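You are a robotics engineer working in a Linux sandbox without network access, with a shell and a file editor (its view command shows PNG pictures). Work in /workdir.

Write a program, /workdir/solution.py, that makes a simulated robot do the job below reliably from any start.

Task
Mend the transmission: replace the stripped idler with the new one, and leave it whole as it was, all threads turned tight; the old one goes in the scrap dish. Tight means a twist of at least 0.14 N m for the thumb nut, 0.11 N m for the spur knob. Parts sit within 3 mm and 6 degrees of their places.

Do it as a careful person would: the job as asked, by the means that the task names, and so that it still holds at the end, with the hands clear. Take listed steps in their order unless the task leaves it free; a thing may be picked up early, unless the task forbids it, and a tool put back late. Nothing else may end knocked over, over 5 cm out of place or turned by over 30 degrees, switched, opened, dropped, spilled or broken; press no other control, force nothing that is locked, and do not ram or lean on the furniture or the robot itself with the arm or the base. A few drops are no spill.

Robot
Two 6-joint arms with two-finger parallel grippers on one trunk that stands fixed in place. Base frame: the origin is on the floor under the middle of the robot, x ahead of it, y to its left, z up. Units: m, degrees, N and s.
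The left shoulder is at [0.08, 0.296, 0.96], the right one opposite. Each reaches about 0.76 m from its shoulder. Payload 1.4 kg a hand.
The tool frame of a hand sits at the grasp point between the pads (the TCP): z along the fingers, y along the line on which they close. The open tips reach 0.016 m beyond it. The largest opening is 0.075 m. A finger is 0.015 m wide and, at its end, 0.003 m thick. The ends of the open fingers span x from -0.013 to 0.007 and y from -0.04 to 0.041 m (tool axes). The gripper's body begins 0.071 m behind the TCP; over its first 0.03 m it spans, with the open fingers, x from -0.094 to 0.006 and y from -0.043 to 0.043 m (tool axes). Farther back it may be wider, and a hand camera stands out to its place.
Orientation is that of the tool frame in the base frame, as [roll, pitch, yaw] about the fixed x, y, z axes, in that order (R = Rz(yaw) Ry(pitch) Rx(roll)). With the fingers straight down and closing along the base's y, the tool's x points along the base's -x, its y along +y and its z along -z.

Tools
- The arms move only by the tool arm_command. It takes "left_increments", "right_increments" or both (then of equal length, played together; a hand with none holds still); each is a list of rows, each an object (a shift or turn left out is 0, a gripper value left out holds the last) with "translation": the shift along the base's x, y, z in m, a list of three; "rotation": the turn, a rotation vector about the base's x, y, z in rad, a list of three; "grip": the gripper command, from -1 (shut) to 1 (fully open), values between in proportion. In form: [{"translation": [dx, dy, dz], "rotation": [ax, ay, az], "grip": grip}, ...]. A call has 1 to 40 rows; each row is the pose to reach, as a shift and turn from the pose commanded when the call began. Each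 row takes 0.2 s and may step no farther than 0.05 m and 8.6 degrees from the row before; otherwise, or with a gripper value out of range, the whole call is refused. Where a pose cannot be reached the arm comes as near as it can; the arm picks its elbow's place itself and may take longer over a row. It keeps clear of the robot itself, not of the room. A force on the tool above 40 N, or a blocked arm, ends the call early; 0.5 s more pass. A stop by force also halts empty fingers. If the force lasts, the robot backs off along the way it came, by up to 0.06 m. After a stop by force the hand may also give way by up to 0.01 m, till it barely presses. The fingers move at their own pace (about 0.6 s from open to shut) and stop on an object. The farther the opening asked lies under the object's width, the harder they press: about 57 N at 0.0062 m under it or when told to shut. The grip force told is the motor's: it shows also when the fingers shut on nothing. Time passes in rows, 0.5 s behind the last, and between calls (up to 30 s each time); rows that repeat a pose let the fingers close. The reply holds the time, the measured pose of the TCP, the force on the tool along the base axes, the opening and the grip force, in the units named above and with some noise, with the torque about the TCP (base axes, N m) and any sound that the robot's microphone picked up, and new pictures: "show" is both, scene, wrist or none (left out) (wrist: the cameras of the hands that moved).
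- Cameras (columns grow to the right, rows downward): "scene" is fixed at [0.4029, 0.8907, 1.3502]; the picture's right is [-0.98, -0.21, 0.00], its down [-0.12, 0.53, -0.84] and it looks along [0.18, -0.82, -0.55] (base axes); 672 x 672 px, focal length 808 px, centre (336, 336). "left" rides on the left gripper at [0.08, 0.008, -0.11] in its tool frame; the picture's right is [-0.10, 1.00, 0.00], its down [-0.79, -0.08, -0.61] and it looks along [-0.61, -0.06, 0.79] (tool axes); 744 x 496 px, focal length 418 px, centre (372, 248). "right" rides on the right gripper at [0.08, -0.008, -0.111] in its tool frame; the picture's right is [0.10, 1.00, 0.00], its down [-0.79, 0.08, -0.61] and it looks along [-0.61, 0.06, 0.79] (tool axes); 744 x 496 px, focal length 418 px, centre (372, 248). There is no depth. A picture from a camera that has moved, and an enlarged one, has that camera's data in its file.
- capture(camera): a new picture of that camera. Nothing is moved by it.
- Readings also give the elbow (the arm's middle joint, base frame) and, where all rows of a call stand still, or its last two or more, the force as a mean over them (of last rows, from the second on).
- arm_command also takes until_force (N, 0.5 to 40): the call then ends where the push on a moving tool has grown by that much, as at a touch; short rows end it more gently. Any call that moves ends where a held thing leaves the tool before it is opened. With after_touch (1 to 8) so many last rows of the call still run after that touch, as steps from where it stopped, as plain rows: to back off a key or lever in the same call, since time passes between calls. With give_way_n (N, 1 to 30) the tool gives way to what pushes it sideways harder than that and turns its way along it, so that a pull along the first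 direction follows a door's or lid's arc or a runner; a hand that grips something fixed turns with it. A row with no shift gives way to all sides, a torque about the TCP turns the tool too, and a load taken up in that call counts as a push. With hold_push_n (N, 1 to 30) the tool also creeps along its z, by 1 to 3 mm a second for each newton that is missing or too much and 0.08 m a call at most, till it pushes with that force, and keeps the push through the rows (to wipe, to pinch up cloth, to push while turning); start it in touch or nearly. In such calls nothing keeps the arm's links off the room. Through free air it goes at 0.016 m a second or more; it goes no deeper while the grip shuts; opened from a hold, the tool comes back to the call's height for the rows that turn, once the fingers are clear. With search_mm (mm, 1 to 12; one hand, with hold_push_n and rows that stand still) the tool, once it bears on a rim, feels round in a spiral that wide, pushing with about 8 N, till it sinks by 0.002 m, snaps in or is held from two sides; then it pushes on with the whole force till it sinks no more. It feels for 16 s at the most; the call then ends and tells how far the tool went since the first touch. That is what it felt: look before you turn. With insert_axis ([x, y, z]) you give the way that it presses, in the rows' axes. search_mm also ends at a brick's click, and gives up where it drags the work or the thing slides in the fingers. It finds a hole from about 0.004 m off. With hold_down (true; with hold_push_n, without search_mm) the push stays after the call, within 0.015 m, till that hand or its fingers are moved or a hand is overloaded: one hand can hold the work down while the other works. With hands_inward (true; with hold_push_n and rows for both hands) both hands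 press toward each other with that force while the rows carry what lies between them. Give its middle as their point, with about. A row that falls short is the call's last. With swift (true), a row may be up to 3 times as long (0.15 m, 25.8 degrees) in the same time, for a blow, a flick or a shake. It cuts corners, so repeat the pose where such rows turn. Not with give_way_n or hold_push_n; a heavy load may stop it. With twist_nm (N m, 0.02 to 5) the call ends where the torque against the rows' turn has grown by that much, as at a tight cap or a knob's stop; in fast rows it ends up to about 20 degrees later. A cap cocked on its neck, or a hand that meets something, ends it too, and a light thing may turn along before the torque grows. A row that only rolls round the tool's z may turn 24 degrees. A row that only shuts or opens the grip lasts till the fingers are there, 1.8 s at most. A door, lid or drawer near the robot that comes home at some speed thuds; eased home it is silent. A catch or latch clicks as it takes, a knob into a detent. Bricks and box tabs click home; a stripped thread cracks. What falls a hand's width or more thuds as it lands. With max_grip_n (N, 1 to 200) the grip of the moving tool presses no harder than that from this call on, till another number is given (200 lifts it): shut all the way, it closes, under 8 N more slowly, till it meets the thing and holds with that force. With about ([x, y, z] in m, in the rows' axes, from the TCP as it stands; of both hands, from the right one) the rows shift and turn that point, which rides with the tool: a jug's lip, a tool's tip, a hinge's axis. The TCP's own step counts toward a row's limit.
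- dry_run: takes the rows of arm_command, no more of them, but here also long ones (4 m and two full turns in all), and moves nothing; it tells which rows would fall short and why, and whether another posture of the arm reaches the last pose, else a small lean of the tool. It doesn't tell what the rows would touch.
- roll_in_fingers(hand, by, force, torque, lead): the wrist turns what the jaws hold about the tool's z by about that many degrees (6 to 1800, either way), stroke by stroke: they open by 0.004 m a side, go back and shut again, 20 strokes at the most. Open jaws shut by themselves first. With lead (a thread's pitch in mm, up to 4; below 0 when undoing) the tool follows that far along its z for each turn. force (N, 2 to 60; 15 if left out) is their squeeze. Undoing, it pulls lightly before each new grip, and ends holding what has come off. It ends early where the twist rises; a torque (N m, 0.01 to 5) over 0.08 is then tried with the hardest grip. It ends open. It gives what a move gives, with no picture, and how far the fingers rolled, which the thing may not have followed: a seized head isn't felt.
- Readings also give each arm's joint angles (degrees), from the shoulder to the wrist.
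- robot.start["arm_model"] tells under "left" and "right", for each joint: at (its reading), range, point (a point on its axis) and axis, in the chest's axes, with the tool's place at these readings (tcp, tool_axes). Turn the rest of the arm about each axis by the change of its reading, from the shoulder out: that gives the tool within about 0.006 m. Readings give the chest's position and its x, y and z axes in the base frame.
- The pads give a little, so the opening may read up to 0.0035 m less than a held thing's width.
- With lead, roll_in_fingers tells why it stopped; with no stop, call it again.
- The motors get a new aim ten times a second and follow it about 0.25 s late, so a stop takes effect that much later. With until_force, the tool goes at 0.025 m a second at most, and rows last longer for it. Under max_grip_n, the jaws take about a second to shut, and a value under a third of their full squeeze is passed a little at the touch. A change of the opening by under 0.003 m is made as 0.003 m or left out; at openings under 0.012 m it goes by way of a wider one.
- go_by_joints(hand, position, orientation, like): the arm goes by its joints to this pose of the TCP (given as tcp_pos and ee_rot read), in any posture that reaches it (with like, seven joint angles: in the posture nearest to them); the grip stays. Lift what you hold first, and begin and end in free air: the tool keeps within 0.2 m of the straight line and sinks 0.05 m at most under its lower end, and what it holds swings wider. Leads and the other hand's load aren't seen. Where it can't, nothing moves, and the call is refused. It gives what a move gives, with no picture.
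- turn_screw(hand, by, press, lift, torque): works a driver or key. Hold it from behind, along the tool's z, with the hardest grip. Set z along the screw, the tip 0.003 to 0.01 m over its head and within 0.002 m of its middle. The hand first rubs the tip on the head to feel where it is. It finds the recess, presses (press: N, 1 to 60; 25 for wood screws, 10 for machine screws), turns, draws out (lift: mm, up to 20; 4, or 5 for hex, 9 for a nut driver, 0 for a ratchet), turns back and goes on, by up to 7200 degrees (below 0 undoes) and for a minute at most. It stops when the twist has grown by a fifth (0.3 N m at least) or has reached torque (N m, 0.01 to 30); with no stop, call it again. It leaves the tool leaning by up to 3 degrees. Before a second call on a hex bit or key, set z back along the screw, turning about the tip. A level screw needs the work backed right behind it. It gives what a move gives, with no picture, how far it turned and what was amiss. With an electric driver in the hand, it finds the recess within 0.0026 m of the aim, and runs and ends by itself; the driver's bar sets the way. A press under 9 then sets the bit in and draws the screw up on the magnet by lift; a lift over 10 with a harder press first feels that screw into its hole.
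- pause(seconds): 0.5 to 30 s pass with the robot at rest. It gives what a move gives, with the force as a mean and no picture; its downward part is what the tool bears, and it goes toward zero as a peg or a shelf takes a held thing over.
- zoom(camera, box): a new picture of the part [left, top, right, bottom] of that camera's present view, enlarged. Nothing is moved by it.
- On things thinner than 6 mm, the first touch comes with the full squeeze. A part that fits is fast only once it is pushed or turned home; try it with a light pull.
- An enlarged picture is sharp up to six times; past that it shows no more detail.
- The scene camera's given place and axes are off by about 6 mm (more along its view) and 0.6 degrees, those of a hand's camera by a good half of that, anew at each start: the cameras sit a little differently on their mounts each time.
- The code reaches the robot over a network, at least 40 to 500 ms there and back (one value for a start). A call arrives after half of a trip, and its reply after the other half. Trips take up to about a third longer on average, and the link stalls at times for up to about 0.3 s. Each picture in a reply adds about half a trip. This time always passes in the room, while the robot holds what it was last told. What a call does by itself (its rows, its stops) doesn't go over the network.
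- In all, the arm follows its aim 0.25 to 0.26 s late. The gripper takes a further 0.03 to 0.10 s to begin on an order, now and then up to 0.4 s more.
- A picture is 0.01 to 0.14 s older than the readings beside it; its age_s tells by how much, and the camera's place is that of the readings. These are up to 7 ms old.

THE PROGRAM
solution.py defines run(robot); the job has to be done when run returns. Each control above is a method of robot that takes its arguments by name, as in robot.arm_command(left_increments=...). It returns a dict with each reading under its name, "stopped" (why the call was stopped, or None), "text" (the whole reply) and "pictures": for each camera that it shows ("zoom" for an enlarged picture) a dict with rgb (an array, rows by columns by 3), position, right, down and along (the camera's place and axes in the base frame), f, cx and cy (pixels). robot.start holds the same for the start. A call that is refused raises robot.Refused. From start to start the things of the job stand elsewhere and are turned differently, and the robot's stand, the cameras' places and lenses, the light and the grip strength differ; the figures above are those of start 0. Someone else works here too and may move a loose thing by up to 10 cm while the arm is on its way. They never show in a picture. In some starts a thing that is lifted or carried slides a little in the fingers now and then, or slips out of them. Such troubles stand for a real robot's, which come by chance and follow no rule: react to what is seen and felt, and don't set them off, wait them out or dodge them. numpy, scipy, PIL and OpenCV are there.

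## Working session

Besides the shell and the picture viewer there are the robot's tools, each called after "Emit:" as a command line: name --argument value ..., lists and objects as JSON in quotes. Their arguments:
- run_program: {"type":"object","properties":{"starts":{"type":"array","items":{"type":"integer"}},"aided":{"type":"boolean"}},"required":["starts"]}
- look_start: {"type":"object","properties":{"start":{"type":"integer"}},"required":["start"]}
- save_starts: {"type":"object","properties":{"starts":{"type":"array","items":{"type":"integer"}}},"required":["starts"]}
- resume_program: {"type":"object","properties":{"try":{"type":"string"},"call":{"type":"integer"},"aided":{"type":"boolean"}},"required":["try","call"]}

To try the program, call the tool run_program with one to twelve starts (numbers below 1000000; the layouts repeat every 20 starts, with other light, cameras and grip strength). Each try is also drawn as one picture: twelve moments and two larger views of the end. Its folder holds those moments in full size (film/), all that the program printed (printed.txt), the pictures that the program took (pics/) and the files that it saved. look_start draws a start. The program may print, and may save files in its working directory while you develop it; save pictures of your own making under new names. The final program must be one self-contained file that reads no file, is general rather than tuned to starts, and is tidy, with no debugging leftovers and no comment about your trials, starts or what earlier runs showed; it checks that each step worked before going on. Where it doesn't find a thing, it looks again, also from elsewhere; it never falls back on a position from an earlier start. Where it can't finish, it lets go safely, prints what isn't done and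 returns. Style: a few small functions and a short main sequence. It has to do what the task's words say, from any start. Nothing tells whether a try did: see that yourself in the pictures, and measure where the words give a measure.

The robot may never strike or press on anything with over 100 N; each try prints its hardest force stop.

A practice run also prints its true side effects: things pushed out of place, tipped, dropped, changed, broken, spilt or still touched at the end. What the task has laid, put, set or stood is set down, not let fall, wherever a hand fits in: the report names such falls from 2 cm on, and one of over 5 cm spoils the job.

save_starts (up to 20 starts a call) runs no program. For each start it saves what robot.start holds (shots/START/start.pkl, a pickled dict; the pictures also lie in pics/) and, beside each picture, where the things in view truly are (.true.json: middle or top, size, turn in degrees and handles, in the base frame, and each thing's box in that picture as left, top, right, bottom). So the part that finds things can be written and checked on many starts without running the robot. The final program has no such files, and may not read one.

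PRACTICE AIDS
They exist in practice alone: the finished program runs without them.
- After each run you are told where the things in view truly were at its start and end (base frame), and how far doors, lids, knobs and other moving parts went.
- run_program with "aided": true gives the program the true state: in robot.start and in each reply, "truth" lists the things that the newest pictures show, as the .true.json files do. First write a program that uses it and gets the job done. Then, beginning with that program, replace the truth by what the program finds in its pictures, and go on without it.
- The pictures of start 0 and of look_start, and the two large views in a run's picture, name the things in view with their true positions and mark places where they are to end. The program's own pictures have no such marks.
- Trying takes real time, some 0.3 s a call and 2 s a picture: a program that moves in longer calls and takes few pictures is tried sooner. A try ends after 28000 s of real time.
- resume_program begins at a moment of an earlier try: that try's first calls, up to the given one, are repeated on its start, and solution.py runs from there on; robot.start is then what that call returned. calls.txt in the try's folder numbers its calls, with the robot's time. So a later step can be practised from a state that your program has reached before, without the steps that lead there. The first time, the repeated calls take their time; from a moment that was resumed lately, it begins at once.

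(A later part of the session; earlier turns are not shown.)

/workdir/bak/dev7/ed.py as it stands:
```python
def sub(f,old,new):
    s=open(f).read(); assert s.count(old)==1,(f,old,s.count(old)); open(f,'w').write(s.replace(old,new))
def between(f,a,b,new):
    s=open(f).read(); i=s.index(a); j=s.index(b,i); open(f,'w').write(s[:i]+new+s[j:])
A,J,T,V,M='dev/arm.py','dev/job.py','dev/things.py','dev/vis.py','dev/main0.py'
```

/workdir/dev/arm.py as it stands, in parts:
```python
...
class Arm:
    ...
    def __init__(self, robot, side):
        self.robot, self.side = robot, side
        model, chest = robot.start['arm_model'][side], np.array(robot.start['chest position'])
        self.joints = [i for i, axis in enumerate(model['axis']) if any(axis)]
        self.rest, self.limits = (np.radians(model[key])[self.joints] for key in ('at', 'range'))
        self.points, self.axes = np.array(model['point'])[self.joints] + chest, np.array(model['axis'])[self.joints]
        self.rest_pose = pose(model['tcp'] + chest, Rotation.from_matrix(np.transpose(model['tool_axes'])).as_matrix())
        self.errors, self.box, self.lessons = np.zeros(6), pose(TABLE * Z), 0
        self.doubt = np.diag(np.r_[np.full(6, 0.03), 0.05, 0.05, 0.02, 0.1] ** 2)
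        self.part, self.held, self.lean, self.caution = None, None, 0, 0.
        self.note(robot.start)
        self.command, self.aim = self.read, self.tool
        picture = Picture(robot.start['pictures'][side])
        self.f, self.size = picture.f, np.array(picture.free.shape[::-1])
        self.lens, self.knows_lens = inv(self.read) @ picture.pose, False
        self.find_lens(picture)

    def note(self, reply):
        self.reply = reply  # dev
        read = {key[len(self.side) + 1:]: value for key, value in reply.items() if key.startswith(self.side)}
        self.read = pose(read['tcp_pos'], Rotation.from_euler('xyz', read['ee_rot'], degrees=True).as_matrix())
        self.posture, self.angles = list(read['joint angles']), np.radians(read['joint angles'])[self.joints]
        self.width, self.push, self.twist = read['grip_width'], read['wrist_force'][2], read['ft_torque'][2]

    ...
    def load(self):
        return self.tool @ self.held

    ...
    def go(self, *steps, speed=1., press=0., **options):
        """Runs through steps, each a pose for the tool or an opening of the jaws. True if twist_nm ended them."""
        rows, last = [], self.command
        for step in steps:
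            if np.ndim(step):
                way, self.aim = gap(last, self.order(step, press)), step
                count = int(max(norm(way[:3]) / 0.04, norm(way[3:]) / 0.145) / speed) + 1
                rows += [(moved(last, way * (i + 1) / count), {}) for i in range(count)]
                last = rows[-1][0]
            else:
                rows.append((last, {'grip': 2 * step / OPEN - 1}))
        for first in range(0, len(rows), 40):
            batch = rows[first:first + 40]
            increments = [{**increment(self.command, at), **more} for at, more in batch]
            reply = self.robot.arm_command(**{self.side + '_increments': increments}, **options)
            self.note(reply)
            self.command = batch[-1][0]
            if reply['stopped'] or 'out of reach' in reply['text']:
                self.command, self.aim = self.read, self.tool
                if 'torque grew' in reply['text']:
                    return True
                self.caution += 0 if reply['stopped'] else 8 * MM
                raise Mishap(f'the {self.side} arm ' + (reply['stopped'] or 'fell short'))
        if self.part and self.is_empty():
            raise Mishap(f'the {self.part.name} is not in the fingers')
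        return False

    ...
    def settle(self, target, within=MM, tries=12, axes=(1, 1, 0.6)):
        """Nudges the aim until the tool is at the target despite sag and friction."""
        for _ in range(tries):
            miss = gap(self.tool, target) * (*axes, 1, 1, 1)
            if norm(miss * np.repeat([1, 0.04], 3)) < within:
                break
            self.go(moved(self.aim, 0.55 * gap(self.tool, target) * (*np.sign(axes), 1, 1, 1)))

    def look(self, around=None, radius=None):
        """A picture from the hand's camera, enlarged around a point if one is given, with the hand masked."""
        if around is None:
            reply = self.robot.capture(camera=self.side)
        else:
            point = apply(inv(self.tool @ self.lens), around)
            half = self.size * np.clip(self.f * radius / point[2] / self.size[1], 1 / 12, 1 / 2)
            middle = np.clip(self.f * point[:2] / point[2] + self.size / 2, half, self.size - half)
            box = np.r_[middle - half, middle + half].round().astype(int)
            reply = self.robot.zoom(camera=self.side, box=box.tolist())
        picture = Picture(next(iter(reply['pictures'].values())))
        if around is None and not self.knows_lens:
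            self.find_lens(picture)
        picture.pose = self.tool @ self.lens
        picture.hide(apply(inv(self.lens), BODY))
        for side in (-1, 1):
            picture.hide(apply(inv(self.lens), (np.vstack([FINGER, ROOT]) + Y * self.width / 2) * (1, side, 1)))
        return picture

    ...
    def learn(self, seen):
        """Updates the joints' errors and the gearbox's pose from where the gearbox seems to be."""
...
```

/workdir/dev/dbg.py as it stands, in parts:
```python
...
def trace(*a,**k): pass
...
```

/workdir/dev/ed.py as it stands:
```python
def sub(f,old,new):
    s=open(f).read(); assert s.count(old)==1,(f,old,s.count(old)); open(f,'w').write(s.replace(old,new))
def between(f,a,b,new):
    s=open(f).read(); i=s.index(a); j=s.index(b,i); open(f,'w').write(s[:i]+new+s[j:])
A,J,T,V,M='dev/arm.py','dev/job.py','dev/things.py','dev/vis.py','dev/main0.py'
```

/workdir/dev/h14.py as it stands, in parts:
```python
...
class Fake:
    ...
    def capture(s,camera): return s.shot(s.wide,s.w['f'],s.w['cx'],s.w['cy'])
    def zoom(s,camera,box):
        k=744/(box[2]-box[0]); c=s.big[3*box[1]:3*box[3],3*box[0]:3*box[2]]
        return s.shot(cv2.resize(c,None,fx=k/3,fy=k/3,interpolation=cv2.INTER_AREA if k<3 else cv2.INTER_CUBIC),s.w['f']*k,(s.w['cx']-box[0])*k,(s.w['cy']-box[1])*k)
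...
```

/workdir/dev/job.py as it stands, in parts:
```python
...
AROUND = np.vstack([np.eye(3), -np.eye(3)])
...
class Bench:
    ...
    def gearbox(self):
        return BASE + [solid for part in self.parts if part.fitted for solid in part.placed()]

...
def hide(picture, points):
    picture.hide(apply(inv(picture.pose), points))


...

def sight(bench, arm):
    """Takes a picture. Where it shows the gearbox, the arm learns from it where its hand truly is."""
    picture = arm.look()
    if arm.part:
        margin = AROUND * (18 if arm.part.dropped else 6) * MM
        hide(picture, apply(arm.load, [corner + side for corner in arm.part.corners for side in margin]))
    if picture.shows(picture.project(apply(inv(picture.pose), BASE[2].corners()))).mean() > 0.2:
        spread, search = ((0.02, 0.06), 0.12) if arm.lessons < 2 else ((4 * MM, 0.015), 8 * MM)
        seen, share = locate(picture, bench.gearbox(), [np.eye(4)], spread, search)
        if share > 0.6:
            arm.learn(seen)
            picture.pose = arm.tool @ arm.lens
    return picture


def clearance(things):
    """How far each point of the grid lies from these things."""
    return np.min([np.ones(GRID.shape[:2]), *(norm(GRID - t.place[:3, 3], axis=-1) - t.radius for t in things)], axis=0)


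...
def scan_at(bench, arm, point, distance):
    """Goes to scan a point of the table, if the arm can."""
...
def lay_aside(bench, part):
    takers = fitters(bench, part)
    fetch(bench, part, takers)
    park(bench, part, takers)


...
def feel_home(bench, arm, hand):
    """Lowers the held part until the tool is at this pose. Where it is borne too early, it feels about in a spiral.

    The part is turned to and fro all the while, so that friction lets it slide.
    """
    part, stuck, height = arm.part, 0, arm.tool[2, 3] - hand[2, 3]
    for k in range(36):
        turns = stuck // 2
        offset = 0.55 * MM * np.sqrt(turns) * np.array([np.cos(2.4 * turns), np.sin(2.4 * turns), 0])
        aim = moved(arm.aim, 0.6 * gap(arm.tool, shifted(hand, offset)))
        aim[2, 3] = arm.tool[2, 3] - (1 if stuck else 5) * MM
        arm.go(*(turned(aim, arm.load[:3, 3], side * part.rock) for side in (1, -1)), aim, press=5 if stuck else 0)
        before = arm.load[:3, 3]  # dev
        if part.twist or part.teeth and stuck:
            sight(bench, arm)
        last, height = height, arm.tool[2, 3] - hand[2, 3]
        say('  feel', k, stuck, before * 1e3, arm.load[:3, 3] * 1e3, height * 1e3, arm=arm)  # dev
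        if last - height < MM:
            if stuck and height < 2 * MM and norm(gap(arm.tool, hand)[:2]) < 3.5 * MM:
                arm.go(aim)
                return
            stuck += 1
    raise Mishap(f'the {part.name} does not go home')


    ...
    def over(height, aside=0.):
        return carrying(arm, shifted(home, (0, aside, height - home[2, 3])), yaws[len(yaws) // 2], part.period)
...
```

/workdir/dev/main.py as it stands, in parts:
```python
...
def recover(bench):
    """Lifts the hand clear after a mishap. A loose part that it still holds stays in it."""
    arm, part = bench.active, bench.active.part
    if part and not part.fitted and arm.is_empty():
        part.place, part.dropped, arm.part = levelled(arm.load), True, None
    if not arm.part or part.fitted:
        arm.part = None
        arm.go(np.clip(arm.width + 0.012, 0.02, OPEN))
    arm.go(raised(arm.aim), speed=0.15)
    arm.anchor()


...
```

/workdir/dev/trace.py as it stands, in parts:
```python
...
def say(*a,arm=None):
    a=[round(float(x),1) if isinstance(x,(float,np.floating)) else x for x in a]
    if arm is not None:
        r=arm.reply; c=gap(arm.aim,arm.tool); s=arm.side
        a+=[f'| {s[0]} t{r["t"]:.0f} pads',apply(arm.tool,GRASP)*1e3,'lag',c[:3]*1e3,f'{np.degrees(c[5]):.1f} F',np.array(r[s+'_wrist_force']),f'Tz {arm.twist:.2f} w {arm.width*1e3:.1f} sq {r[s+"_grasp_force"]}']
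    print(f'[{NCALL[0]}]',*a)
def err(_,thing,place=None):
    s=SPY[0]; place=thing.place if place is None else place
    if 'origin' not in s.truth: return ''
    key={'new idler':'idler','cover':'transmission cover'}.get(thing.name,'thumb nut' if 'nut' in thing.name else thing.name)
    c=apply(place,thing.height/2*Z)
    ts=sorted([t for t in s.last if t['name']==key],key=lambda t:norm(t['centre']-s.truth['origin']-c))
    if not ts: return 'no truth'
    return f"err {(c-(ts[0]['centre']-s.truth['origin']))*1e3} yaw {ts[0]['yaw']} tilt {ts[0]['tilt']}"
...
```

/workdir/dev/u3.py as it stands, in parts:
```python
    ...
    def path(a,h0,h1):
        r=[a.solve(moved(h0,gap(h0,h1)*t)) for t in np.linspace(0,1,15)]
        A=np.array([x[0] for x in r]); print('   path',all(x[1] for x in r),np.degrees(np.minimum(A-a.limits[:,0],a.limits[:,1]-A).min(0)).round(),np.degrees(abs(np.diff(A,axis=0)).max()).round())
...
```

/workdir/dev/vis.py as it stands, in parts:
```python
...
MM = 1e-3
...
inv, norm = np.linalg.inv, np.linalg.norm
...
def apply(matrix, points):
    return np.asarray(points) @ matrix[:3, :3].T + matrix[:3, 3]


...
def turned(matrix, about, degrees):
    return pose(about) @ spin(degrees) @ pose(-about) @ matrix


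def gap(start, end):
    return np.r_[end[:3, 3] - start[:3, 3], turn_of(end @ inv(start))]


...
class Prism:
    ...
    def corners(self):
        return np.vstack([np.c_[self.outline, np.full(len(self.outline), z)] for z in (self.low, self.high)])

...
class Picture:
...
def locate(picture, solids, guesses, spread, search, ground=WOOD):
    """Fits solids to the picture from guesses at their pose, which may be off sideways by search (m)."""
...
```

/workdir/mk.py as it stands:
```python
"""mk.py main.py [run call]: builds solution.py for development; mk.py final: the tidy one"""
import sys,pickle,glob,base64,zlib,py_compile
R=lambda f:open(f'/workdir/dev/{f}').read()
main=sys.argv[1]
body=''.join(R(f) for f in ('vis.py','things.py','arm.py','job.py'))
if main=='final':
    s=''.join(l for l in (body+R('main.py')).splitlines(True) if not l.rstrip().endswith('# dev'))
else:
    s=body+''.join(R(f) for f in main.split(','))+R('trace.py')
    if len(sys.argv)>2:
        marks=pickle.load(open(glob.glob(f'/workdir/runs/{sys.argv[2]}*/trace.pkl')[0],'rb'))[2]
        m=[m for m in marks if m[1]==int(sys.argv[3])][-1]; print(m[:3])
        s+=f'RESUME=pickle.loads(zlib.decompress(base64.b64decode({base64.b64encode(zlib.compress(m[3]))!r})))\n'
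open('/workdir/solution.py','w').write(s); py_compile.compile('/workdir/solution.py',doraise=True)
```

```bash
cd /workdir; mkdir -p bak/dev9 && cp dev/{vis,things,arm,job,main}.py bak/dev9/; cat > /tmp/e.py <<'E'
import sys; sys.path.insert(0,'dev')
from ed import *
sub(A,"""        self.lens, self.knows_lens = inv(self.read) @ picture.pose, False
""","""        self.mount = inv(self.read) @ picture.pose
        self.lens, self.knows_lens = self.mount, False
""")
between(A,"    def look(self","        if around is None and not self.knows_lens",'''    def shoot(self, around, radius):
        if around is None:
            return Picture(self.robot.capture(camera=self.side)['pictures'][self.side])
        point = apply(inv(self.tool @ self.lens), around)
        half = self.size * np.clip(self.f * radius / point[2] / self.size[1], 1 / 12, 1 / 2)
        middle = np.clip(self.f * point[:2] / point[2] + self.size / 2, half, self.size - half)
        box = np.r_[middle - half, middle + half].round().astype(int)
        return Picture(self.robot.zoom(camera=self.side, box=box.tolist())['pictures']['zoom'])

    def look(self, around=None, radius=None):
        """A picture from the hand's camera at rest, enlarged around a point if one is given, with the hand masked."""
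        picture = self.shoot(around, radius)
        for _ in range(4):
            if norm(gap(self.read @ self.mount, picture.pose)[:3]) < 1.5 * MM:
                break
            say('swing', gap(self.read @ self.mount, picture.pose)[:3] * 1e3)  # dev
            self.note(self.robot.pause(seconds=0.5))
            picture = self.shoot(around, radius)
        self.read = picture.pose @ inv(self.mount)
''')
sub(A,"count = int(max(norm(way[:3]) / 0.04, norm(way[3:]) / 0.145) / speed) + 1","count = int(max(norm(way[:3]) / 0.04 / speed, norm(way[3:]) / 0.145)) + 1")
sub(J,"""def sight(bench, arm):
""","""def hide_held(arm, picture, corners, margin):
    hide(picture, apply(arm.load, [corner + side for corner in corners for side in AROUND * margin]))


def sight(bench, arm):
""")
sub(J,"""        margin = AROUND * (18 if arm.part.dropped else 6) * MM
        hide(picture, apply(arm.load, [corner + side for corner in arm.part.corners for side in margin]))
""","""        hide_held(arm, picture, arm.part.corners, (18 if arm.part.dropped else 6) * MM)
""")
sub(J,"""def clearance(things):
""",'''def glimpse(bench, arm):
    """Has the arm learn from the little of the gearbox that shows past a large part in its hand."""
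    picture = arm.look()
    for solid in arm.part.solids:
        hide_held(arm, picture, solid.corners(), 2.5 * MM)
    seen, share = locate(picture, bench.gearbox(), [np.eye(4)], (4 * MM, 0.015), 8 * MM)
    say('load before', arm.load[:3, 3] * 1e3, err(arm, arm.part, arm.load))  # dev
    if share > 0.9:
        arm.learn(seen)
    say('load after', round(share * 100), arm.load[:3, 3] * 1e3, err(arm, arm.part, arm.load))  # dev


def clearance(things):
''')
sub(J,"""speed=0.15)
    sight(bench, arm)
    arm.settle(over(part.post""","""speed=0.15)
    (glimpse if part.oblong else sight)(bench, arm)
    arm.settle(over(part.post""")
sub(J,"""        arm.go(*(turned(aim, arm.load[:3, 3], side * part.rock) for side in (1, -1)), aim, press=5 if stuck else 0)
""","""        rocking = [turned(aim, arm.load[:3, 3], side * part.rock) for side in (1, -1)]
        arm.go(*rocking, aim, speed=0.1, press=5 if stuck else 0)
""")
E
python3 /tmp/e.py; cat > dev/x18.py <<'E'

RNG = np.random.default_rng(1)
def again(bench, part):
    if part.fitted: lay_aside(bench, part)
    scan_at(bench, bench.left, (RNG.uniform(-0.1, 0.05), RNG.uniform(0.1, 0.25), 0), 0.33)
def plan(bench, _plan=plan):
    p = _plan(bench); cover = bench.parts[4]
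    return p[:9] + [('again', again, cover), p[11]] * 4
E
python3 - <<'E'
import pickle,glob
TR,log,marks=pickle.load(open('/workdir/runs/057_start143/trace.pkl','rb'))
for n,name,k,o in log:
    if name in('zoom','capture'): print(name,o['text'][:300]); 
    if n>12: break
E
grep -n "pictures\[" dev/*.py | head; python3 mk.py main.py,x18.py
```

```text
capture taken
capture taken
capture taken
capture taken
capture taken
```

Emit:
run_program --starts '[140,141,142,143,60]' --aided true

```text
start 140: the program ran to its end; ended at 1032 s after 629 calls; force stops 0; side effects: none; picture: runs/058_start140/film.png
truly, at the start (base frame, m): idler middle [0.559, 0.036, 0.749], turned 127.0 degrees; transmission cover middle [0.56, 0.202, 0.775], turned -90.0 degrees; spur gear middle [0.56, 0.232, 0.796], turned -90.0 degrees; thumb nut middle [0.56, 0.272, 0.793], turned -90.0 degrees; thumb nut middle [0.56, 0.132, 0.793], turned -90.0 degrees; spur knob middle [0.56, 0.232, 0.81], turned -90.0 degrees; gear scrap top [0.528, -0.086, 0.744], turned -138.0 degrees; scrap dish middle [0.528, -0.086, 0.752], turned -138.0 degrees
truly, at the end (base frame, m): top gear middle [0.56, 0.232, 0.78], turned -85.0 degrees; idler middle [0.559, 0.036, 0.749], turned 127.0 degrees; transmission cover middle [0.559, 0.202, 0.775], turned -90.0 degrees; spur gear middle [0.456, 0.192, 0.747], turned -46.0 degrees; thumb nut middle [0.472, 0.298, 0.747], turned -19.0 degrees; thumb nut middle [0.412, 0.238, 0.747], turned -15.0 degrees; spur knob middle [0.457, 0.254, 0.747], turned -16.0 degrees; gear scrap top [0.528, -0.086, 0.744], turned -138.0 degrees

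start 141: the program ran to its end; ended at 913 s after 543 calls; force stops 0; side effects: none; picture: runs/058_start141/film.png
truly, at the start (base frame, m): idler middle [0.286, 0.04, 0.749], turned -134.0 degrees; transmission cover middle [0.41, 0.102, 0.775], turned -90.0 degrees; spur gear middle [0.41, 0.132, 0.796], turned -90.0 degrees; thumb nut middle [0.41, 0.172, 0.793], turned -90.0 degrees; thumb nut middle [0.41, 0.032, 0.793], turned -90.0 degrees; spur knob middle [0.41, 0.132, 0.81], turned -90.0 degrees; gear scrap top [0.442, -0.207, 0.744], turned -76.0 degrees; scrap dish middle [0.442, -0.207, 0.752], turned -76.0 degrees
truly, at the end (base frame, m): top gear middle [0.41, 0.132, 0.78], turned -89.0 degrees; idler middle [0.286, 0.04, 0.749], turned -134.0 degrees; transmission cover middle [0.41, 0.102, 0.775], turned -90.0 degrees; spur gear middle [0.321, 0.212, 0.747], turned -44.0 degrees; thumb nut middle [0.322, 0.108, 0.747], turned -36.0 degrees; thumb nut middle [0.259, 0.137, 0.747], turned -61.0 degrees; spur knob middle [0.306, 0.151, 0.747], turned -149.0 degrees; gear scrap top [0.442, -0.207, 0.744], turned -76.0 degrees; scrap dish middle [0.442, -0.207, 0.752], turned -76.0 degrees

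start 142: the program ran to its end; ended at 1444 s after 680 calls; force stops 0; side effects: none; picture: runs/058_start142/film.png
truly, at the start (base frame, m): idler middle [0.333, -0.038, 0.749], turned -23.0 degrees; transmission cover middle [0.51, 0.102, 0.775], turned -90.0 degrees; spur gear middle [0.51, 0.132, 0.796], turned -90.0 degrees; thumb nut middle [0.51, 0.172, 0.793], turned -90.0 degrees; thumb nut middle [0.51, 0.032, 0.793], turned -90.0 degrees; spur knob middle [0.51, 0.132, 0.81], turned -90.0 degrees; gear scrap top [0.525, -0.21, 0.744], turned -91.0 degrees; scrap dish middle [0.525, -0.21, 0.752], turned -91.0 degrees
truly, at the end (base frame, m): top gear middle [0.51, 0.132, 0.78], turned -89.0 degrees; idler middle [0.333, -0.038, 0.749], turned -23.0 degrees; transmission cover middle [0.51, 0.102, 0.775], turned -90.0 degrees; spur gear middle [0.403, 0.209, 0.747], turned -45.0 degrees; thumb nut middle [0.385, 0.108, 0.747], turned -148.0 degrees; thumb nut middle [0.36, 0.151, 0.747], turned -30.0 degrees; spur knob middle [0.408, 0.151, 0.747], turned -150.0 degrees; gear scrap top [0.525, -0.21, 0.744], turned -91.0 degrees; scrap dish middle [0.525, -0.21, 0.752], turned -91.0 degrees
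[325] MISHAP the left arm stopped in row 8 (left hand): the held thing left the tool; the commanded 
[359] MISHAP the fingers missed the cover 
[365] MISHAP? not made out in hand cover

start 143: the program ran to its end; ended at 1148 s after 574 calls; force stops 0; side effects: none; picture: runs/058_start143/film.png
truly, at the start (base frame, m): idler middle [0.337, 0.302, 0.749], turned -113.0 degrees; transmission cover middle [0.51, 0.202, 0.775], turned -90.0 degrees; spur gear middle [0.51, 0.232, 0.796], turned -90.0 degrees; thumb nut middle [0.51, 0.272, 0.793], turned -90.0 degrees; thumb nut middle [0.51, 0.132, 0.793], turned -90.0 degrees; spur knob middle [0.51, 0.232, 0.81], turned -90.0 degrees; gear scrap top [0.498, -0.032, 0.744], turned 52.0 degrees; scrap dish middle [0.498, -0.032, 0.752], turned 52.0 degrees
truly, at the end (base frame, m): top gear middle [0.51, 0.232, 0.78], turned -90.0 degrees; idler middle [0.337, 0.302, 0.749], turned -113.0 degrees; transmission cover middle [0.511, 0.202, 0.775], turned -90.0 degrees; spur gear middle [0.405, 0.19, 0.747], turned -45.0 degrees; thumb nut middle [0.422, 0.299, 0.747], turned -7.0 degrees; thumb nut middle [0.36, 0.237, 0.747], turned -15.0 degrees; spur knob middle [0.406, 0.255, 0.747], turned -2.0 degrees; stripped idler middle [0.51, 0.209, 0.771], turned -90.0 degrees; gear scrap top [0.498, -0.032, 0.744], turned 52.0 degrees
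[398] MISHAP the left arm stopped in row 5 (left hand): the held thing left the tool; the commanded

start 60: the program ran to its end; ended at 1000 s after 568 calls; force stops 0; side effects: none; picture: runs/058_start60/film.png
truly, at the start (base frame, m): idler middle [0.559, 0.036, 0.749], turned 127.0 degrees; transmission cover middle [0.56, 0.202, 0.775], turned -90.0 degrees; spur gear middle [0.56, 0.232, 0.796], turned -90.0 degrees; thumb nut middle [0.56, 0.272, 0.793], turned -90.0 degrees; thumb nut middle [0.56, 0.132, 0.793], turned -90.0 degrees; spur knob middle [0.56, 0.232, 0.81], turned -90.0 degrees; gear scrap top [0.528, -0.086, 0.744], turned -138.0 degrees; scrap dish middle [0.528, -0.086, 0.752], turned -138.0 degrees
truly, at the end (base frame, m): top gear middle [0.56, 0.232, 0.78], turned -90.0 degrees; idler middle [0.559, 0.036, 0.749], turned 127.0 degrees; transmission cover middle [0.561, 0.201, 0.775], turned -90.0 degrees; spur gear middle [0.455, 0.192, 0.747], turned -45.0 degrees; thumb nut middle [0.472, 0.297, 0.747], turned -16.0 degrees; thumb nut middle [0.409, 0.238, 0.747], turned -15.0 degrees; spur knob middle [0.455, 0.254, 0.747], turned -15.0 degrees; gear scrap top [0.528, -0.086, 0.744], turned -138.0 degrees
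```

```bash
cd /workdir; for s in 140 60 141 142 143; do echo == $s; grep -E "load (before|after)" runs/058_start$s/log.txt | cut -c1-100; echo swings $(grep -c swing runs/058_start$s/log.txt); grep -E "feel " runs/058_start$s/log.txt | awk '{if($3==0 && NR>1) printf "%s/%s ", k, st; k=$3; st=$4} END{print k"/"st}'; done; grep -B1 -A2 swing runs/058_start140/log.txt | cut -c1-160 | head -80
```

```text
== 140
[405] load before [ 0.7  1.6 65.6] err [ 2.6 -1.5 -2.9] yaw -90.0 tilt 1
[405] load after 100 [-1.2  2.6 68.4] err [ 0.7 -0.5 -0.1] yaw -90.0 tilt 1
[476] load before [-0.2 -0.4 67.4] err [ 1.8 -1.5 -3.1] yaw -90.0 tilt 0
[476] load after 100 [-1.8  0.2 70.3] err [ 0.2 -0.9 -0.2] yaw -90.0 tilt 0
[539] load before [ 0.8 -0.3 69.1] err [ 1.8  0.6 -2.4] yaw -90.0 tilt 1
[539] load after 100 [-0.8 -0.3 71.6] err [0.2 0.5 0.1] yaw -90.0 tilt 1
[609] load before [-0.8  1.  71.9] err [ 1.2 -0.1 -3.6] yaw -90.0 tilt 1
[609] load after 100 [-1.7  0.9 75.5] err [ 0.3 -0.2  0. ] yaw -90.0 tilt 1
swings 6
7/1 5/1 6/1 6/1
== 60
[371] load before [-2.3  0.1 62.2] err [ 1.6  0.1 -2.3] yaw -90.0 tilt 1
[371] load after 100 [-4.3  0.1 65.3] err [-0.2  0.   0.8] yaw -90.0 tilt 1
[431] load before [-1.3  1.2 67.6] err [ 1.6 -0.9 -3.9] yaw -90.0 tilt 1
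[431] load after 100 [-2.4  1.6 71.4] err [ 0.5 -0.6 -0.1] yaw -90.0 tilt 1
[490] load before [-1.6  0.8 64. ] err [ 1.3  0.7 -3.5] yaw -90.0 tilt 1
[490] load after 100 [-2.7  0.3 67.4] err [ 0.3  0.2 -0.1] yaw -90.0 tilt 1
[547] load before [-1.2  2.2 65.1] err [ 0.7  1.1 -2.4] yaw -90.0 tilt 1
[547] load after 100 [-2.1  2.1 68.1] err [-0.2  1.   0.6] yaw -90.0 tilt 1
swings 7
6/1 6/1 7/1 5/1
== 141
[342] load before [-1.   0.3 62.8] err [1.9 1.2 0.3] yaw -90.0 tilt 1
[342] load after 98 [-2.3 -0.8 63.2] err [0.5 0.1 0.7] yaw -90.0 tilt 1
[398] load before [-1.2  2.2 61.7] err [0.7 0.1 0.2] yaw -90.0 tilt 0
[398] load after 98 [-1.6  2.2 62.5] err [0.3 0.2 1. ] yaw -90.0 tilt 0
[452] load before [-0.   2.2 64.5] err [ 1.9  1.1 -1. ] yaw -90.0 tilt 1
[452] load after 98 [-1.6  1.1 65.7] err [0.3 0.1 0.2] yaw -90.0 tilt 1
[520] load before [-1.8  1.1 63.7] err [1.1 1.  0.2] yaw -90.0 tilt 1
[520] load after 97 [-3.3 -0.3 64.4] err [-0.4 -0.4  0.9] yaw -90.0 tilt 1
swings 0
9/1 6/1 10/1 12/1
== 142
[483] load before [-0.6 -0.1 63.4] err [ 1.3  0.8 -2.1] yaw -90.0 tilt 1
[483] load after 98 [-2.2 -1.3 65.4] err [-0.3 -0.4 -0.1] yaw -90.0 tilt 1
[540] load before [ 0.2  0.  65.3] err [ 0.2  0.9 -1.2] yaw -90.0 tilt 1
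[540] load after 96 [-0.4 -0.8 66.7] err [-0.4  0.1  0.2] yaw -90.0 tilt 1
[603] load before [-0.6  0.3 63. ] err [ 2.3  1.2 -2.5] yaw -90.0 tilt 1
[603] load after 98 [-2.3 -1.2 65.7] err [ 0.7 -0.3  0.2] yaw -90.0 tilt 1
[665] load before [-0.6  0.9 62. ] err [ 1.3  1.8 -1.5] yaw -90.0 tilt 1
[665] load after 98 [-2.  -1.2 63.5] err [-0.1 -0.3 -0. ] yaw -90.0 tilt 1
swings 2
8/1 8/1 8/4 5/1
== 143
[347] load before [-0.7  1.1 64.9] err [ 1.2 -0.  -2.6] yaw -90.0 tilt 1
[347] load after 99 [-1.8  1.  66.9] err [ 0.  -0.1 -0.6] yaw -90.0 tilt 1
[426] load before [ 0.5  1.4 63.6] err [ 1.4 -0.7 -2.9] yaw -90.0 tilt 1
[426] load after 98 [-0.5  1.2 65.6] err [ 0.4 -1.  -0.9] yaw -90.0 tilt 1
[500] load before [ 0.5  0.5 63.7] err [ 0.3  0.3 -1.8] yaw -90.0 tilt 1
[500] load after 96 [-0.1 -0.3 64.9] err [-0.3 -0.5 -0.7] yaw -90.0 tilt 1
[559] load before [-0.3  3.3 62.8] err [ 0.5  1.2 -1.7] yaw -90.0 tilt 1
[559] load after 98 [-1.3  1.6 63.8] err [-0.5 -0.6 -0.7] yaw -90.0 tilt 1
swings 0
8/4 9/1 8/1 5/1
   truth transmission cover [ 0.  1. 35.] -90.0 0;
[424] swing [ 0.2 -1.3  0.8]
[426] #41 n3 f418 share 0.94 d [ 0.6 -0.2  0.3] [ 0.  -0.2 -0.3]
[426] height cover 0.4 [ 0.6 -0.2  0.3]
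--
[426] take hold cover 30 [-90]
[428] swing [-2.6 -0.3 -2. ]
[430] #42 n22 f418 share 0.96 d [ 0.7 -1.   0.1] [-0.   0.1 -0.1]
   truth transmission cover [ 0.  1. 35.] -90.0 0;
--
[493] take hold cover 30 [-90]
[495] swing [-2.6 -0.2 -1.9]
[497] #52 n22 f418 share 0.95 d [ 0.3  0.6 -0.7] [0.1 0.3 0. ]
   truth transmission cover [ 0.  1. 35.] -90.0 0;
--
[532] #57 n19 f418 share 0.96 d [-1.4 -2.4  1.5] [-0.   0.1  0. ]
[534] swing [-1.1  0.1 -1.7]
[537] #58 n3 f418 share 0.81 d [0.1 0.5 0.3] [ 0.4 -0.5 -0.1]
[537] in hand cover [ 0.2  0.6  0.3  0.4 -0.5 -0.1] err [ 2.3  0.4 -2.1] yaw -90.0 tilt 2
--
[558] take hold cover 35 [-90]
[560] swing [-2.9 -0.1 -2.3]
[562] #62 n22 f418 share 0.93 d [ 0.1  0.1 -0.5] [-0.1  0.5 -0. ]
   truth transmission cover [ 1.  0. 35.] -90.0 0;
--
[602] #67 n19 f418 share 0.97 d [-1.5 -3.1  3.5] [-0.1 -0.  -0.1]
[605] swing [ 2.6 -0.3  0.9]
[607] #68 n3 f418 share 0.91 d [ 2.2  0.5 -0.7] [ 0.2 -1.2 -0.1]
[607] in hand cover [ 0.3  0.8  0.1  0.3 -0.7 -0. ] err [ 1.   0.8 -3.2] yaw -90.0 tilt 2
```

```bash
cd /workdir; python3 mk.py final; awk 'length>120{print FILENAME": "FNR}' solution.py; grep -nE "say\(|truths|checkpoint|trace\(|# dev|err\(" solution.py; python3 -m pyflakes solution.py 2>&1 | head; wc -l solution.py; cp solution.py bak/final_059.py; mkdir -p bak/dev10 && cp dev/{vis,things,arm,job,main}.py bak/dev10/
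```

```text
python3.13: No module named pyflakes
1488 solution.py
```

Emit:
run_program --starts '[148,149,150,151,152,153,154,155,156,157,158,159]'

```text
start 148: the program ran to its end; ended at 1622 s after 735 calls; force stops 0; side effects: none; picture: runs/059_start148/film.png
truly, at the start (base frame, m): idler middle [0.283, 0.011, 0.749], turned 175.0 degrees; transmission cover middle [0.41, 0.202, 0.775], turned -90.0 degrees; spur gear middle [0.41, 0.232, 0.796], turned -90.0 degrees; thumb nut middle [0.41, 0.272, 0.793], turned -90.0 degrees; thumb nut middle [0.41, 0.132, 0.793], turned -90.0 degrees; spur knob middle [0.41, 0.232, 0.81], turned -90.0 degrees; gear scrap top [0.4, 0.007, 0.744], turned -24.0 degrees; scrap dish middle [0.4, 0.007, 0.752], turned -24.0 degrees; leaflet middle [0.627, 0.219, 0.873], turned -85.0 degrees
truly, at the end (base frame, m): transmission cover middle [0.411, 0.202, 0.775], turned -90.0 degrees; spur gear middle [0.41, 0.233, 0.796], turned -87.0 degrees; thumb nut middle [0.41, 0.272, 0.793], turned -35.0 degrees; thumb nut middle [0.41, 0.132, 0.793], turned -33.0 degrees; spur knob middle [0.41, 0.232, 0.81], turned -35.0 degrees; stripped idler middle [0.404, 0.004, 0.753], turned -34.0 degrees; gear scrap top [0.401, 0.007, 0.744], turned -24.0 degrees; leaflet middle [0.627, 0.219, 0.873], turned -85.0 degrees

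start 149: the program ran to its end; ended at 1757 s after 687 calls; force stops 0; side effects: none; picture: runs/059_start149/film.png
truly, at the start (base frame, m): idler middle [0.394, 0.073, 0.749], turned -170.0 degrees; transmission cover middle [0.41, 0.202, 0.775], turned -90.0 degrees; spur gear middle [0.41, 0.232, 0.796], turned -90.0 degrees; thumb nut middle [0.41, 0.272, 0.793], turned -90.0 degrees; thumb nut middle [0.41, 0.132, 0.793], turned -90.0 degrees; spur knob middle [0.41, 0.232, 0.81], turned -90.0 degrees; gear scrap top [0.357, -0.076, 0.744], turned 175.0 degrees; scrap dish middle [0.357, -0.076, 0.752], turned 175.0 degrees; leaflet middle [0.653, 0.194, 0.873], turned -89.0 degrees
truly, at the end (base frame, m): transmission cover middle [0.41, 0.202, 0.775], turned -90.0 degrees; spur gear middle [0.41, 0.231, 0.796], turned -88.0 degrees; thumb nut middle [0.41, 0.272, 0.793], turned -47.0 degrees; thumb nut middle [0.41, 0.132, 0.793], turned 176.0 degrees; spur knob middle [0.41, 0.232, 0.81], turned -18.0 degrees; stripped idler middle [0.36, -0.082, 0.753], turned -33.0 degrees; gear scrap top [0.357, -0.076, 0.744], turned 175.0 degrees; scrap dish middle [0.357, -0.076, 0.752], turned 175.0 degrees

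start 150: the program ran to its end; ended at 2033 s after 898 calls; force stops 0; side effects: none; picture: runs/059_start150/film.png
truly, at the start (base frame, m): idler middle [0.545, -0.096, 0.749], turned -59.0 degrees; transmission cover middle [0.51, 0.052, 0.775], turned -90.0 degrees; spur gear middle [0.51, 0.082, 0.796], turned -90.0 degrees; thumb nut middle [0.51, 0.122, 0.793], turned -90.0 degrees; thumb nut middle [0.51, -0.018, 0.793], turned -90.0 degrees; spur knob middle [0.51, 0.082, 0.81], turned -90.0 degrees; gear scrap top [0.534, -0.265, 0.744], turned -66.0 degrees; scrap dish middle [0.534, -0.265, 0.752], turned -66.0 degrees
truly, at the end (base frame, m): transmission cover middle [0.51, 0.052, 0.775], turned -90.0 degrees; spur gear middle [0.51, 0.082, 0.796], turned -88.0 degrees; thumb nut middle [0.51, 0.122, 0.793], turned -39.0 degrees; thumb nut middle [0.51, -0.018, 0.793], turned -108.0 degrees; spur knob middle [0.51, 0.082, 0.81], turned -143.0 degrees; stripped idler middle [0.539, -0.265, 0.753], turned -64.0 degrees; gear scrap top [0.534, -0.265, 0.744], turned -66.0 degrees; scrap dish middle [0.534, -0.265, 0.752], turned -66.0 degrees

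start 151: the program ran to its end; ended at 1828 s after 962 calls; force stops 0; side effects: none; picture: runs/059_start151/film.png
truly, at the start (base frame, m): idler middle [0.611, -0.004, 0.749], turned -132.0 degrees; transmission cover middle [0.56, 0.152, 0.775], turned -90.0 degrees; spur gear middle [0.56, 0.182, 0.796], turned -90.0 degrees; thumb nut middle [0.56, 0.222, 0.793], turned -90.0 degrees; thumb nut middle [0.56, 0.082, 0.793], turned -90.0 degrees; spur knob middle [0.56, 0.182, 0.81], turned -90.0 degrees; gear scrap top [0.502, -0.125, 0.744], turned -103.0 degrees; scrap dish middle [0.502, -0.125, 0.752], turned -103.0 degrees
truly, at the end (base frame, m): transmission cover middle [0.56, 0.152, 0.775], turned -90.0 degrees; spur gear middle [0.56, 0.182, 0.796], turned -88.0 degrees; thumb nut middle [0.56, 0.222, 0.793], turned -56.0 degrees; thumb nut middle [0.56, 0.082, 0.793], turned -113.0 degrees; spur knob middle [0.56, 0.182, 0.81], turned -29.0 degrees; stripped idler middle [0.507, -0.125, 0.753], turned -48.0 degrees; gear scrap top [0.502, -0.125, 0.744], turned -103.0 degrees; scrap dish middle [0.502, -0.125, 0.752], turned -103.0 degrees

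start 152: the program ran to its end; ended at 1563 s after 715 calls; force stops 0; side effects: none; picture: runs/059_start152/film.png
truly, at the start (base frame, m): idler middle [0.247, 0.083, 0.749], turned -60.0 degrees; transmission cover middle [0.41, 0.202, 0.775], turned -90.0 degrees; spur gear middle [0.41, 0.232, 0.796], turned -90.0 degrees; thumb nut middle [0.41, 0.272, 0.793], turned -90.0 degrees; thumb nut middle [0.41, 0.132, 0.793], turned -90.0 degrees; spur knob middle [0.41, 0.232, 0.81], turned -90.0 degrees; gear scrap top [0.389, -0.059, 0.744], turned -88.0 degrees; scrap dish middle [0.389, -0.059, 0.752], turned -88.0 degrees
truly, at the end (base frame, m): transmission cover middle [0.411, 0.202, 0.775], turned -90.0 degrees; spur gear middle [0.41, 0.232, 0.796], turned -88.0 degrees; thumb nut middle [0.41, 0.272, 0.793], turned -54.0 degrees; thumb nut middle [0.41, 0.132, 0.793], turned 178.0 degrees; spur knob middle [0.41, 0.232, 0.81], turned -160.0 degrees; stripped idler middle [0.393, -0.063, 0.753], turned -33.0 degrees; gear scrap top [0.389, -0.059, 0.744], turned -88.0 degrees

start 153: the program ran to its end; ended at 2047 s after 874 calls; force stops 0; side effects: none; picture: runs/059_start153/film.png
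truly, at the start (base frame, m): idler middle [0.301, 0.028, 0.749], turned -29.0 degrees; transmission cover middle [0.51, 0.052, 0.775], turned -90.0 degrees; spur gear middle [0.51, 0.082, 0.796], turned -90.0 degrees; thumb nut middle [0.51, 0.122, 0.793], turned -90.0 degrees; thumb nut middle [0.51, -0.018, 0.793], turned -90.0 degrees; spur knob middle [0.51, 0.082, 0.81], turned -90.0 degrees; gear scrap top [0.392, -0.148, 0.744], turned -89.0 degrees; scrap dish middle [0.392, -0.148, 0.752], turned -89.0 degrees
truly, at the end (base frame, m): transmission cover middle [0.511, 0.052, 0.775], turned -90.0 degrees; spur gear middle [0.51, 0.082, 0.796], turned -88.0 degrees; thumb nut middle [0.51, 0.122, 0.793], turned -39.0 degrees; thumb nut middle [0.51, -0.018, 0.793], turned -113.0 degrees; spur knob middle [0.51, 0.082, 0.81], turned -20.0 degrees; stripped idler middle [0.395, -0.148, 0.753], turned -46.0 degrees; gear scrap top [0.392, -0.148, 0.744], turned -89.0 degrees; scrap dish middle [0.392, -0.148, 0.752], turned -89.0 degrees

start 154: the program ran to its end; ended at 1798 s after 811 calls; force stops 0; side effects: none; picture: runs/059_start154/film.png
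truly, at the start (base frame, m): idler middle [0.486, -0.082, 0.749], turned -120.0 degrees; transmission cover middle [0.51, 0.202, 0.775], turned -90.0 degrees; spur gear middle [0.51, 0.232, 0.796], turned -90.0 degrees; thumb nut middle [0.51, 0.272, 0.793], turned -90.0 degrees; thumb nut middle [0.51, 0.132, 0.793], turned -90.0 degrees; spur knob middle [0.51, 0.232, 0.81], turned -90.0 degrees; gear scrap top [0.647, -0.078, 0.744], turned -55.0 degrees; leaflet middle [0.697, 0.335, 0.873], turned -79.0 degrees; scrap dish middle [0.647, -0.078, 0.752], turned -55.0 degrees
truly, at the end (base frame, m): transmission cover middle [0.511, 0.203, 0.775], turned -90.0 degrees; spur gear middle [0.51, 0.233, 0.796], turned -87.0 degrees; thumb nut middle [0.51, 0.272, 0.793], turned -38.0 degrees; thumb nut middle [0.51, 0.132, 0.793], turned -34.0 degrees; spur knob middle [0.51, 0.232, 0.81], turned -146.0 degrees; stripped idler middle [0.655, -0.076, 0.753], turned -49.0 degrees; gear scrap top [0.647, -0.078, 0.744], turned -55.0 degrees; leaflet middle [0.697, 0.335, 0.873], turned -79.0 degrees

start 155: the program ran to its end; ended at 1612 s after 762 calls; force stops 0; side effects: none; picture: runs/059_start155/film.png
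truly, at the start (base frame, m): idler middle [0.319, 0.121, 0.749], turned 6.0 degrees; transmission cover middle [0.41, 0.252, 0.775], turned -90.0 degrees; spur gear middle [0.41, 0.282, 0.796], turned -90.0 degrees; thumb nut middle [0.41, 0.322, 0.793], turned -90.0 degrees; thumb nut middle [0.41, 0.182, 0.793], turned -90.0 degrees; spur knob middle [0.41, 0.282, 0.81], turned -90.0 degrees; gear scrap top [0.341, -0.007, 0.744], turned -100.0 degrees; scrap dish middle [0.341, -0.007, 0.752], turned -100.0 degrees; leaflet middle [0.669, 0.292, 0.873], turned -109.0 degrees
truly, at the end (base frame, m): transmission cover middle [0.411, 0.252, 0.775], turned -90.0 degrees; spur gear middle [0.41, 0.282, 0.796], turned -88.0 degrees; thumb nut middle [0.41, 0.322, 0.793], turned -26.0 degrees; thumb nut middle [0.41, 0.182, 0.793], turned -177.0 degrees; spur knob middle [0.41, 0.282, 0.81], turned -14.0 degrees; stripped idler middle [0.345, -0.011, 0.753], turned -36.0 degrees; gear scrap top [0.341, -0.007, 0.744], turned -100.0 degrees; leaflet middle [0.669, 0.292, 0.873], turned -109.0 degrees

start 156: the program ran to its end; ended at 863 s after 382 calls; force stops 9, the hardest at 40 N; side effects: none; picture: runs/059_start156/film.png
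truly, at the start (base frame, m): idler middle [0.637, 0.087, 0.749], turned -51.0 degrees; transmission cover middle [0.51, 0.202, 0.775], turned -90.0 degrees; spur gear middle [0.51, 0.232, 0.796], turned -90.0 degrees; thumb nut middle [0.51, 0.272, 0.793], turned -90.0 degrees; thumb nut middle [0.51, 0.132, 0.793], turned -90.0 degrees; spur knob middle [0.51, 0.232, 0.81], turned -90.0 degrees; gear scrap top [0.422, -0.015, 0.744], turned -148.0 degrees; scrap dish middle [0.422, -0.015, 0.752], turned -148.0 degrees
truly, at the end (base frame, m): top gear middle [0.51, 0.232, 0.78], turned -90.0 degrees; output gear middle [0.51, 0.173, 0.771], turned -90.0 degrees; idler middle [0.545, 0.133, 0.757], turned -49.0 degrees; transmission cover middle [0.406, 0.416, 0.75], turned 15.0 degrees; spur gear middle [0.406, 0.19, 0.747], turned -45.0 degrees; thumb nut middle [0.389, 0.296, 0.747], turned -3.0 degrees; thumb nut middle [0.36, 0.252, 0.747], turned -135.0 degrees; spur knob middle [0.404, 0.254, 0.747], turned -134.0 degrees; stripped idler middle [0.424, -0.019, 0.753], turned -33.0 degrees; gear scrap top [0.422, -0.015, 0.744], turned -148.0 degrees
Trouble: the left arm fell short
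Trouble: the left arm stopped in row 3 (left hand): the force on the tool passed its limit at 40 N (the readings are from after the stop); the commanded pose is now the measured one
Trouble: the left arm stopped in row 6 (left hand): the force on the tool passed its limit at 40 N (the readings are from after the stop); the commanded pose is now the measured one
Trouble: the left arm stopped in row 5 (left hand): the force on the tool passed its limit at 40 N (the readings are from after the stop); the commanded pose is now the measured one
Trouble: the left arm stopped in row 5 (left hand): the force on the tool passed its limit at 40 N (the readings are from after the stop); the commanded pose is now the measured one
Trouble: the left arm stopped in row 5 (left hand): the force on the tool passed its limit at 40 N (the readings are from after the stop); the commanded pose is now the measured one
Trouble: the left arm stopped in row 4 (left hand): the force on the tool passed its limit at 40 N (the readings are from after the stop); the commanded pose is now the measured one
Not done: fit the new idler, fit the cover, fit the left thumb nut, fit the right thumb nut, fit the spur gear, fit the spur knob
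Trouble: the left arm stopped in row 5 (left hand): the force on the tool passed its limit at 40 N (the readings are from after the stop); the commanded pose is now the measured one
Trouble: the left arm stopped in row 2 (left hand): the force on the tool passed its limit at 40 N (the readings are from after the stop); the commanded pose is now the measured one
Trouble: the left arm stopped in row 4 (left hand): the force on the tool passed its limit at 40 N (the readings are from after the stop); the commanded pose is now the measured one

start 157: the program ran to its end; ended at 1709 s after 719 calls; force stops 0; side effects: none; picture: runs/059_start157/film.png
truly, at the start (base frame, m): idler middle [0.475, -0.024, 0.749], turned 135.0 degrees; transmission cover middle [0.41, 0.152, 0.775], turned -90.0 degrees; spur gear middle [0.41, 0.182, 0.796], turned -90.0 degrees; thumb nut middle [0.41, 0.222, 0.793], turned -90.0 degrees; thumb nut middle [0.41, 0.082, 0.793], turned -90.0 degrees; spur knob middle [0.41, 0.182, 0.81], turned -90.0 degrees; gear scrap top [0.33, -0.097, 0.744], turned -86.0 degrees; scrap dish middle [0.33, -0.097, 0.752], turned -86.0 degrees; leaflet middle [0.705, 0.117, 0.873], turned -101.0 degrees
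truly, at the end (base frame, m): transmission cover middle [0.41, 0.152, 0.775], turned -90.0 degrees; spur gear middle [0.409, 0.182, 0.796], turned -88.0 degrees; thumb nut middle [0.41, 0.222, 0.793], turned -168.0 degrees; thumb nut middle [0.41, 0.082, 0.793], turned 177.0 degrees; spur knob middle [0.41, 0.182, 0.81], turned -144.0 degrees; stripped idler middle [0.334, -0.104, 0.753], turned -49.0 degrees; gear scrap top [0.33, -0.097, 0.744], turned -86.0 degrees; scrap dish middle [0.33, -0.097, 0.752], turned -86.0 degrees

start 158: the program ran to its end; ended at 1505 s after 758 calls; force stops 0; side effects: none; picture: runs/059_start158/film.png
truly, at the start (base frame, m): idler middle [0.467, -0.032, 0.749], turned -162.0 degrees; transmission cover middle [0.46, 0.202, 0.775], turned -90.0 degrees; spur gear middle [0.46, 0.232, 0.796], turned -90.0 degrees; thumb nut middle [0.46, 0.272, 0.793], turned -90.0 degrees; thumb nut middle [0.46, 0.132, 0.793], turned -90.0 degrees; spur knob middle [0.46, 0.232, 0.81], turned -90.0 degrees; gear scrap top [0.306, 0.076, 0.744], turned 54.0 degrees; scrap dish middle [0.306, 0.076, 0.752], turned 54.0 degrees
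truly, at the end (base frame, m): transmission cover middle [0.46, 0.202, 0.775], turned -90.0 degrees; spur gear middle [0.46, 0.232, 0.796], turned -87.0 degrees; thumb nut middle [0.46, 0.272, 0.793], turned -39.0 degrees; thumb nut middle [0.46, 0.132, 0.793], turned 178.0 degrees; spur knob middle [0.46, 0.232, 0.81], turned -150.0 degrees

start 159: the program ran to its end; ended at 1781 s after 695 calls; force stops 0; side effects: none; picture: runs/059_start159/film.png
truly, at the start (base frame, m): idler middle [0.495, 0.158, 0.749], turned -149.0 degrees; transmission cover middle [0.36, 0.152, 0.775], turned -90.0 degrees; spur gear middle [0.36, 0.182, 0.796], turned -90.0 degrees; thumb nut middle [0.36, 0.222, 0.793], turned -90.0 degrees; thumb nut middle [0.36, 0.082, 0.793], turned -90.0 degrees; spur knob middle [0.36, 0.182, 0.81], turned -90.0 degrees; gear scrap top [0.337, -0.056, 0.744], turned 111.0 degrees; scrap dish middle [0.337, -0.056, 0.752], turned 111.0 degrees; leaflet middle [0.642, 0.23, 0.873], turned -94.0 degrees
truly, at the end (base frame, m): transmission cover middle [0.359, 0.152, 0.775], turned -90.0 degrees; spur gear middle [0.36, 0.182, 0.796], turned -88.0 degrees; thumb nut middle [0.36, 0.222, 0.793], turned -54.0 degrees; thumb nut middle [0.36, 0.082, 0.793], turned 177.0 degrees; spur knob middle [0.36, 0.182, 0.81], turned -148.0 degrees; stripped idler middle [0.342, -0.063, 0.753], turned -34.0 degrees; gear scrap top [0.338, -0.056, 0.744], turned 111.0 degrees; leaflet middle [0.642, 0.23, 0.873], turned -94.0 degrees; scrap dish middle [0.338, -0.056, 0.752], turned 111.0 degrees
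```

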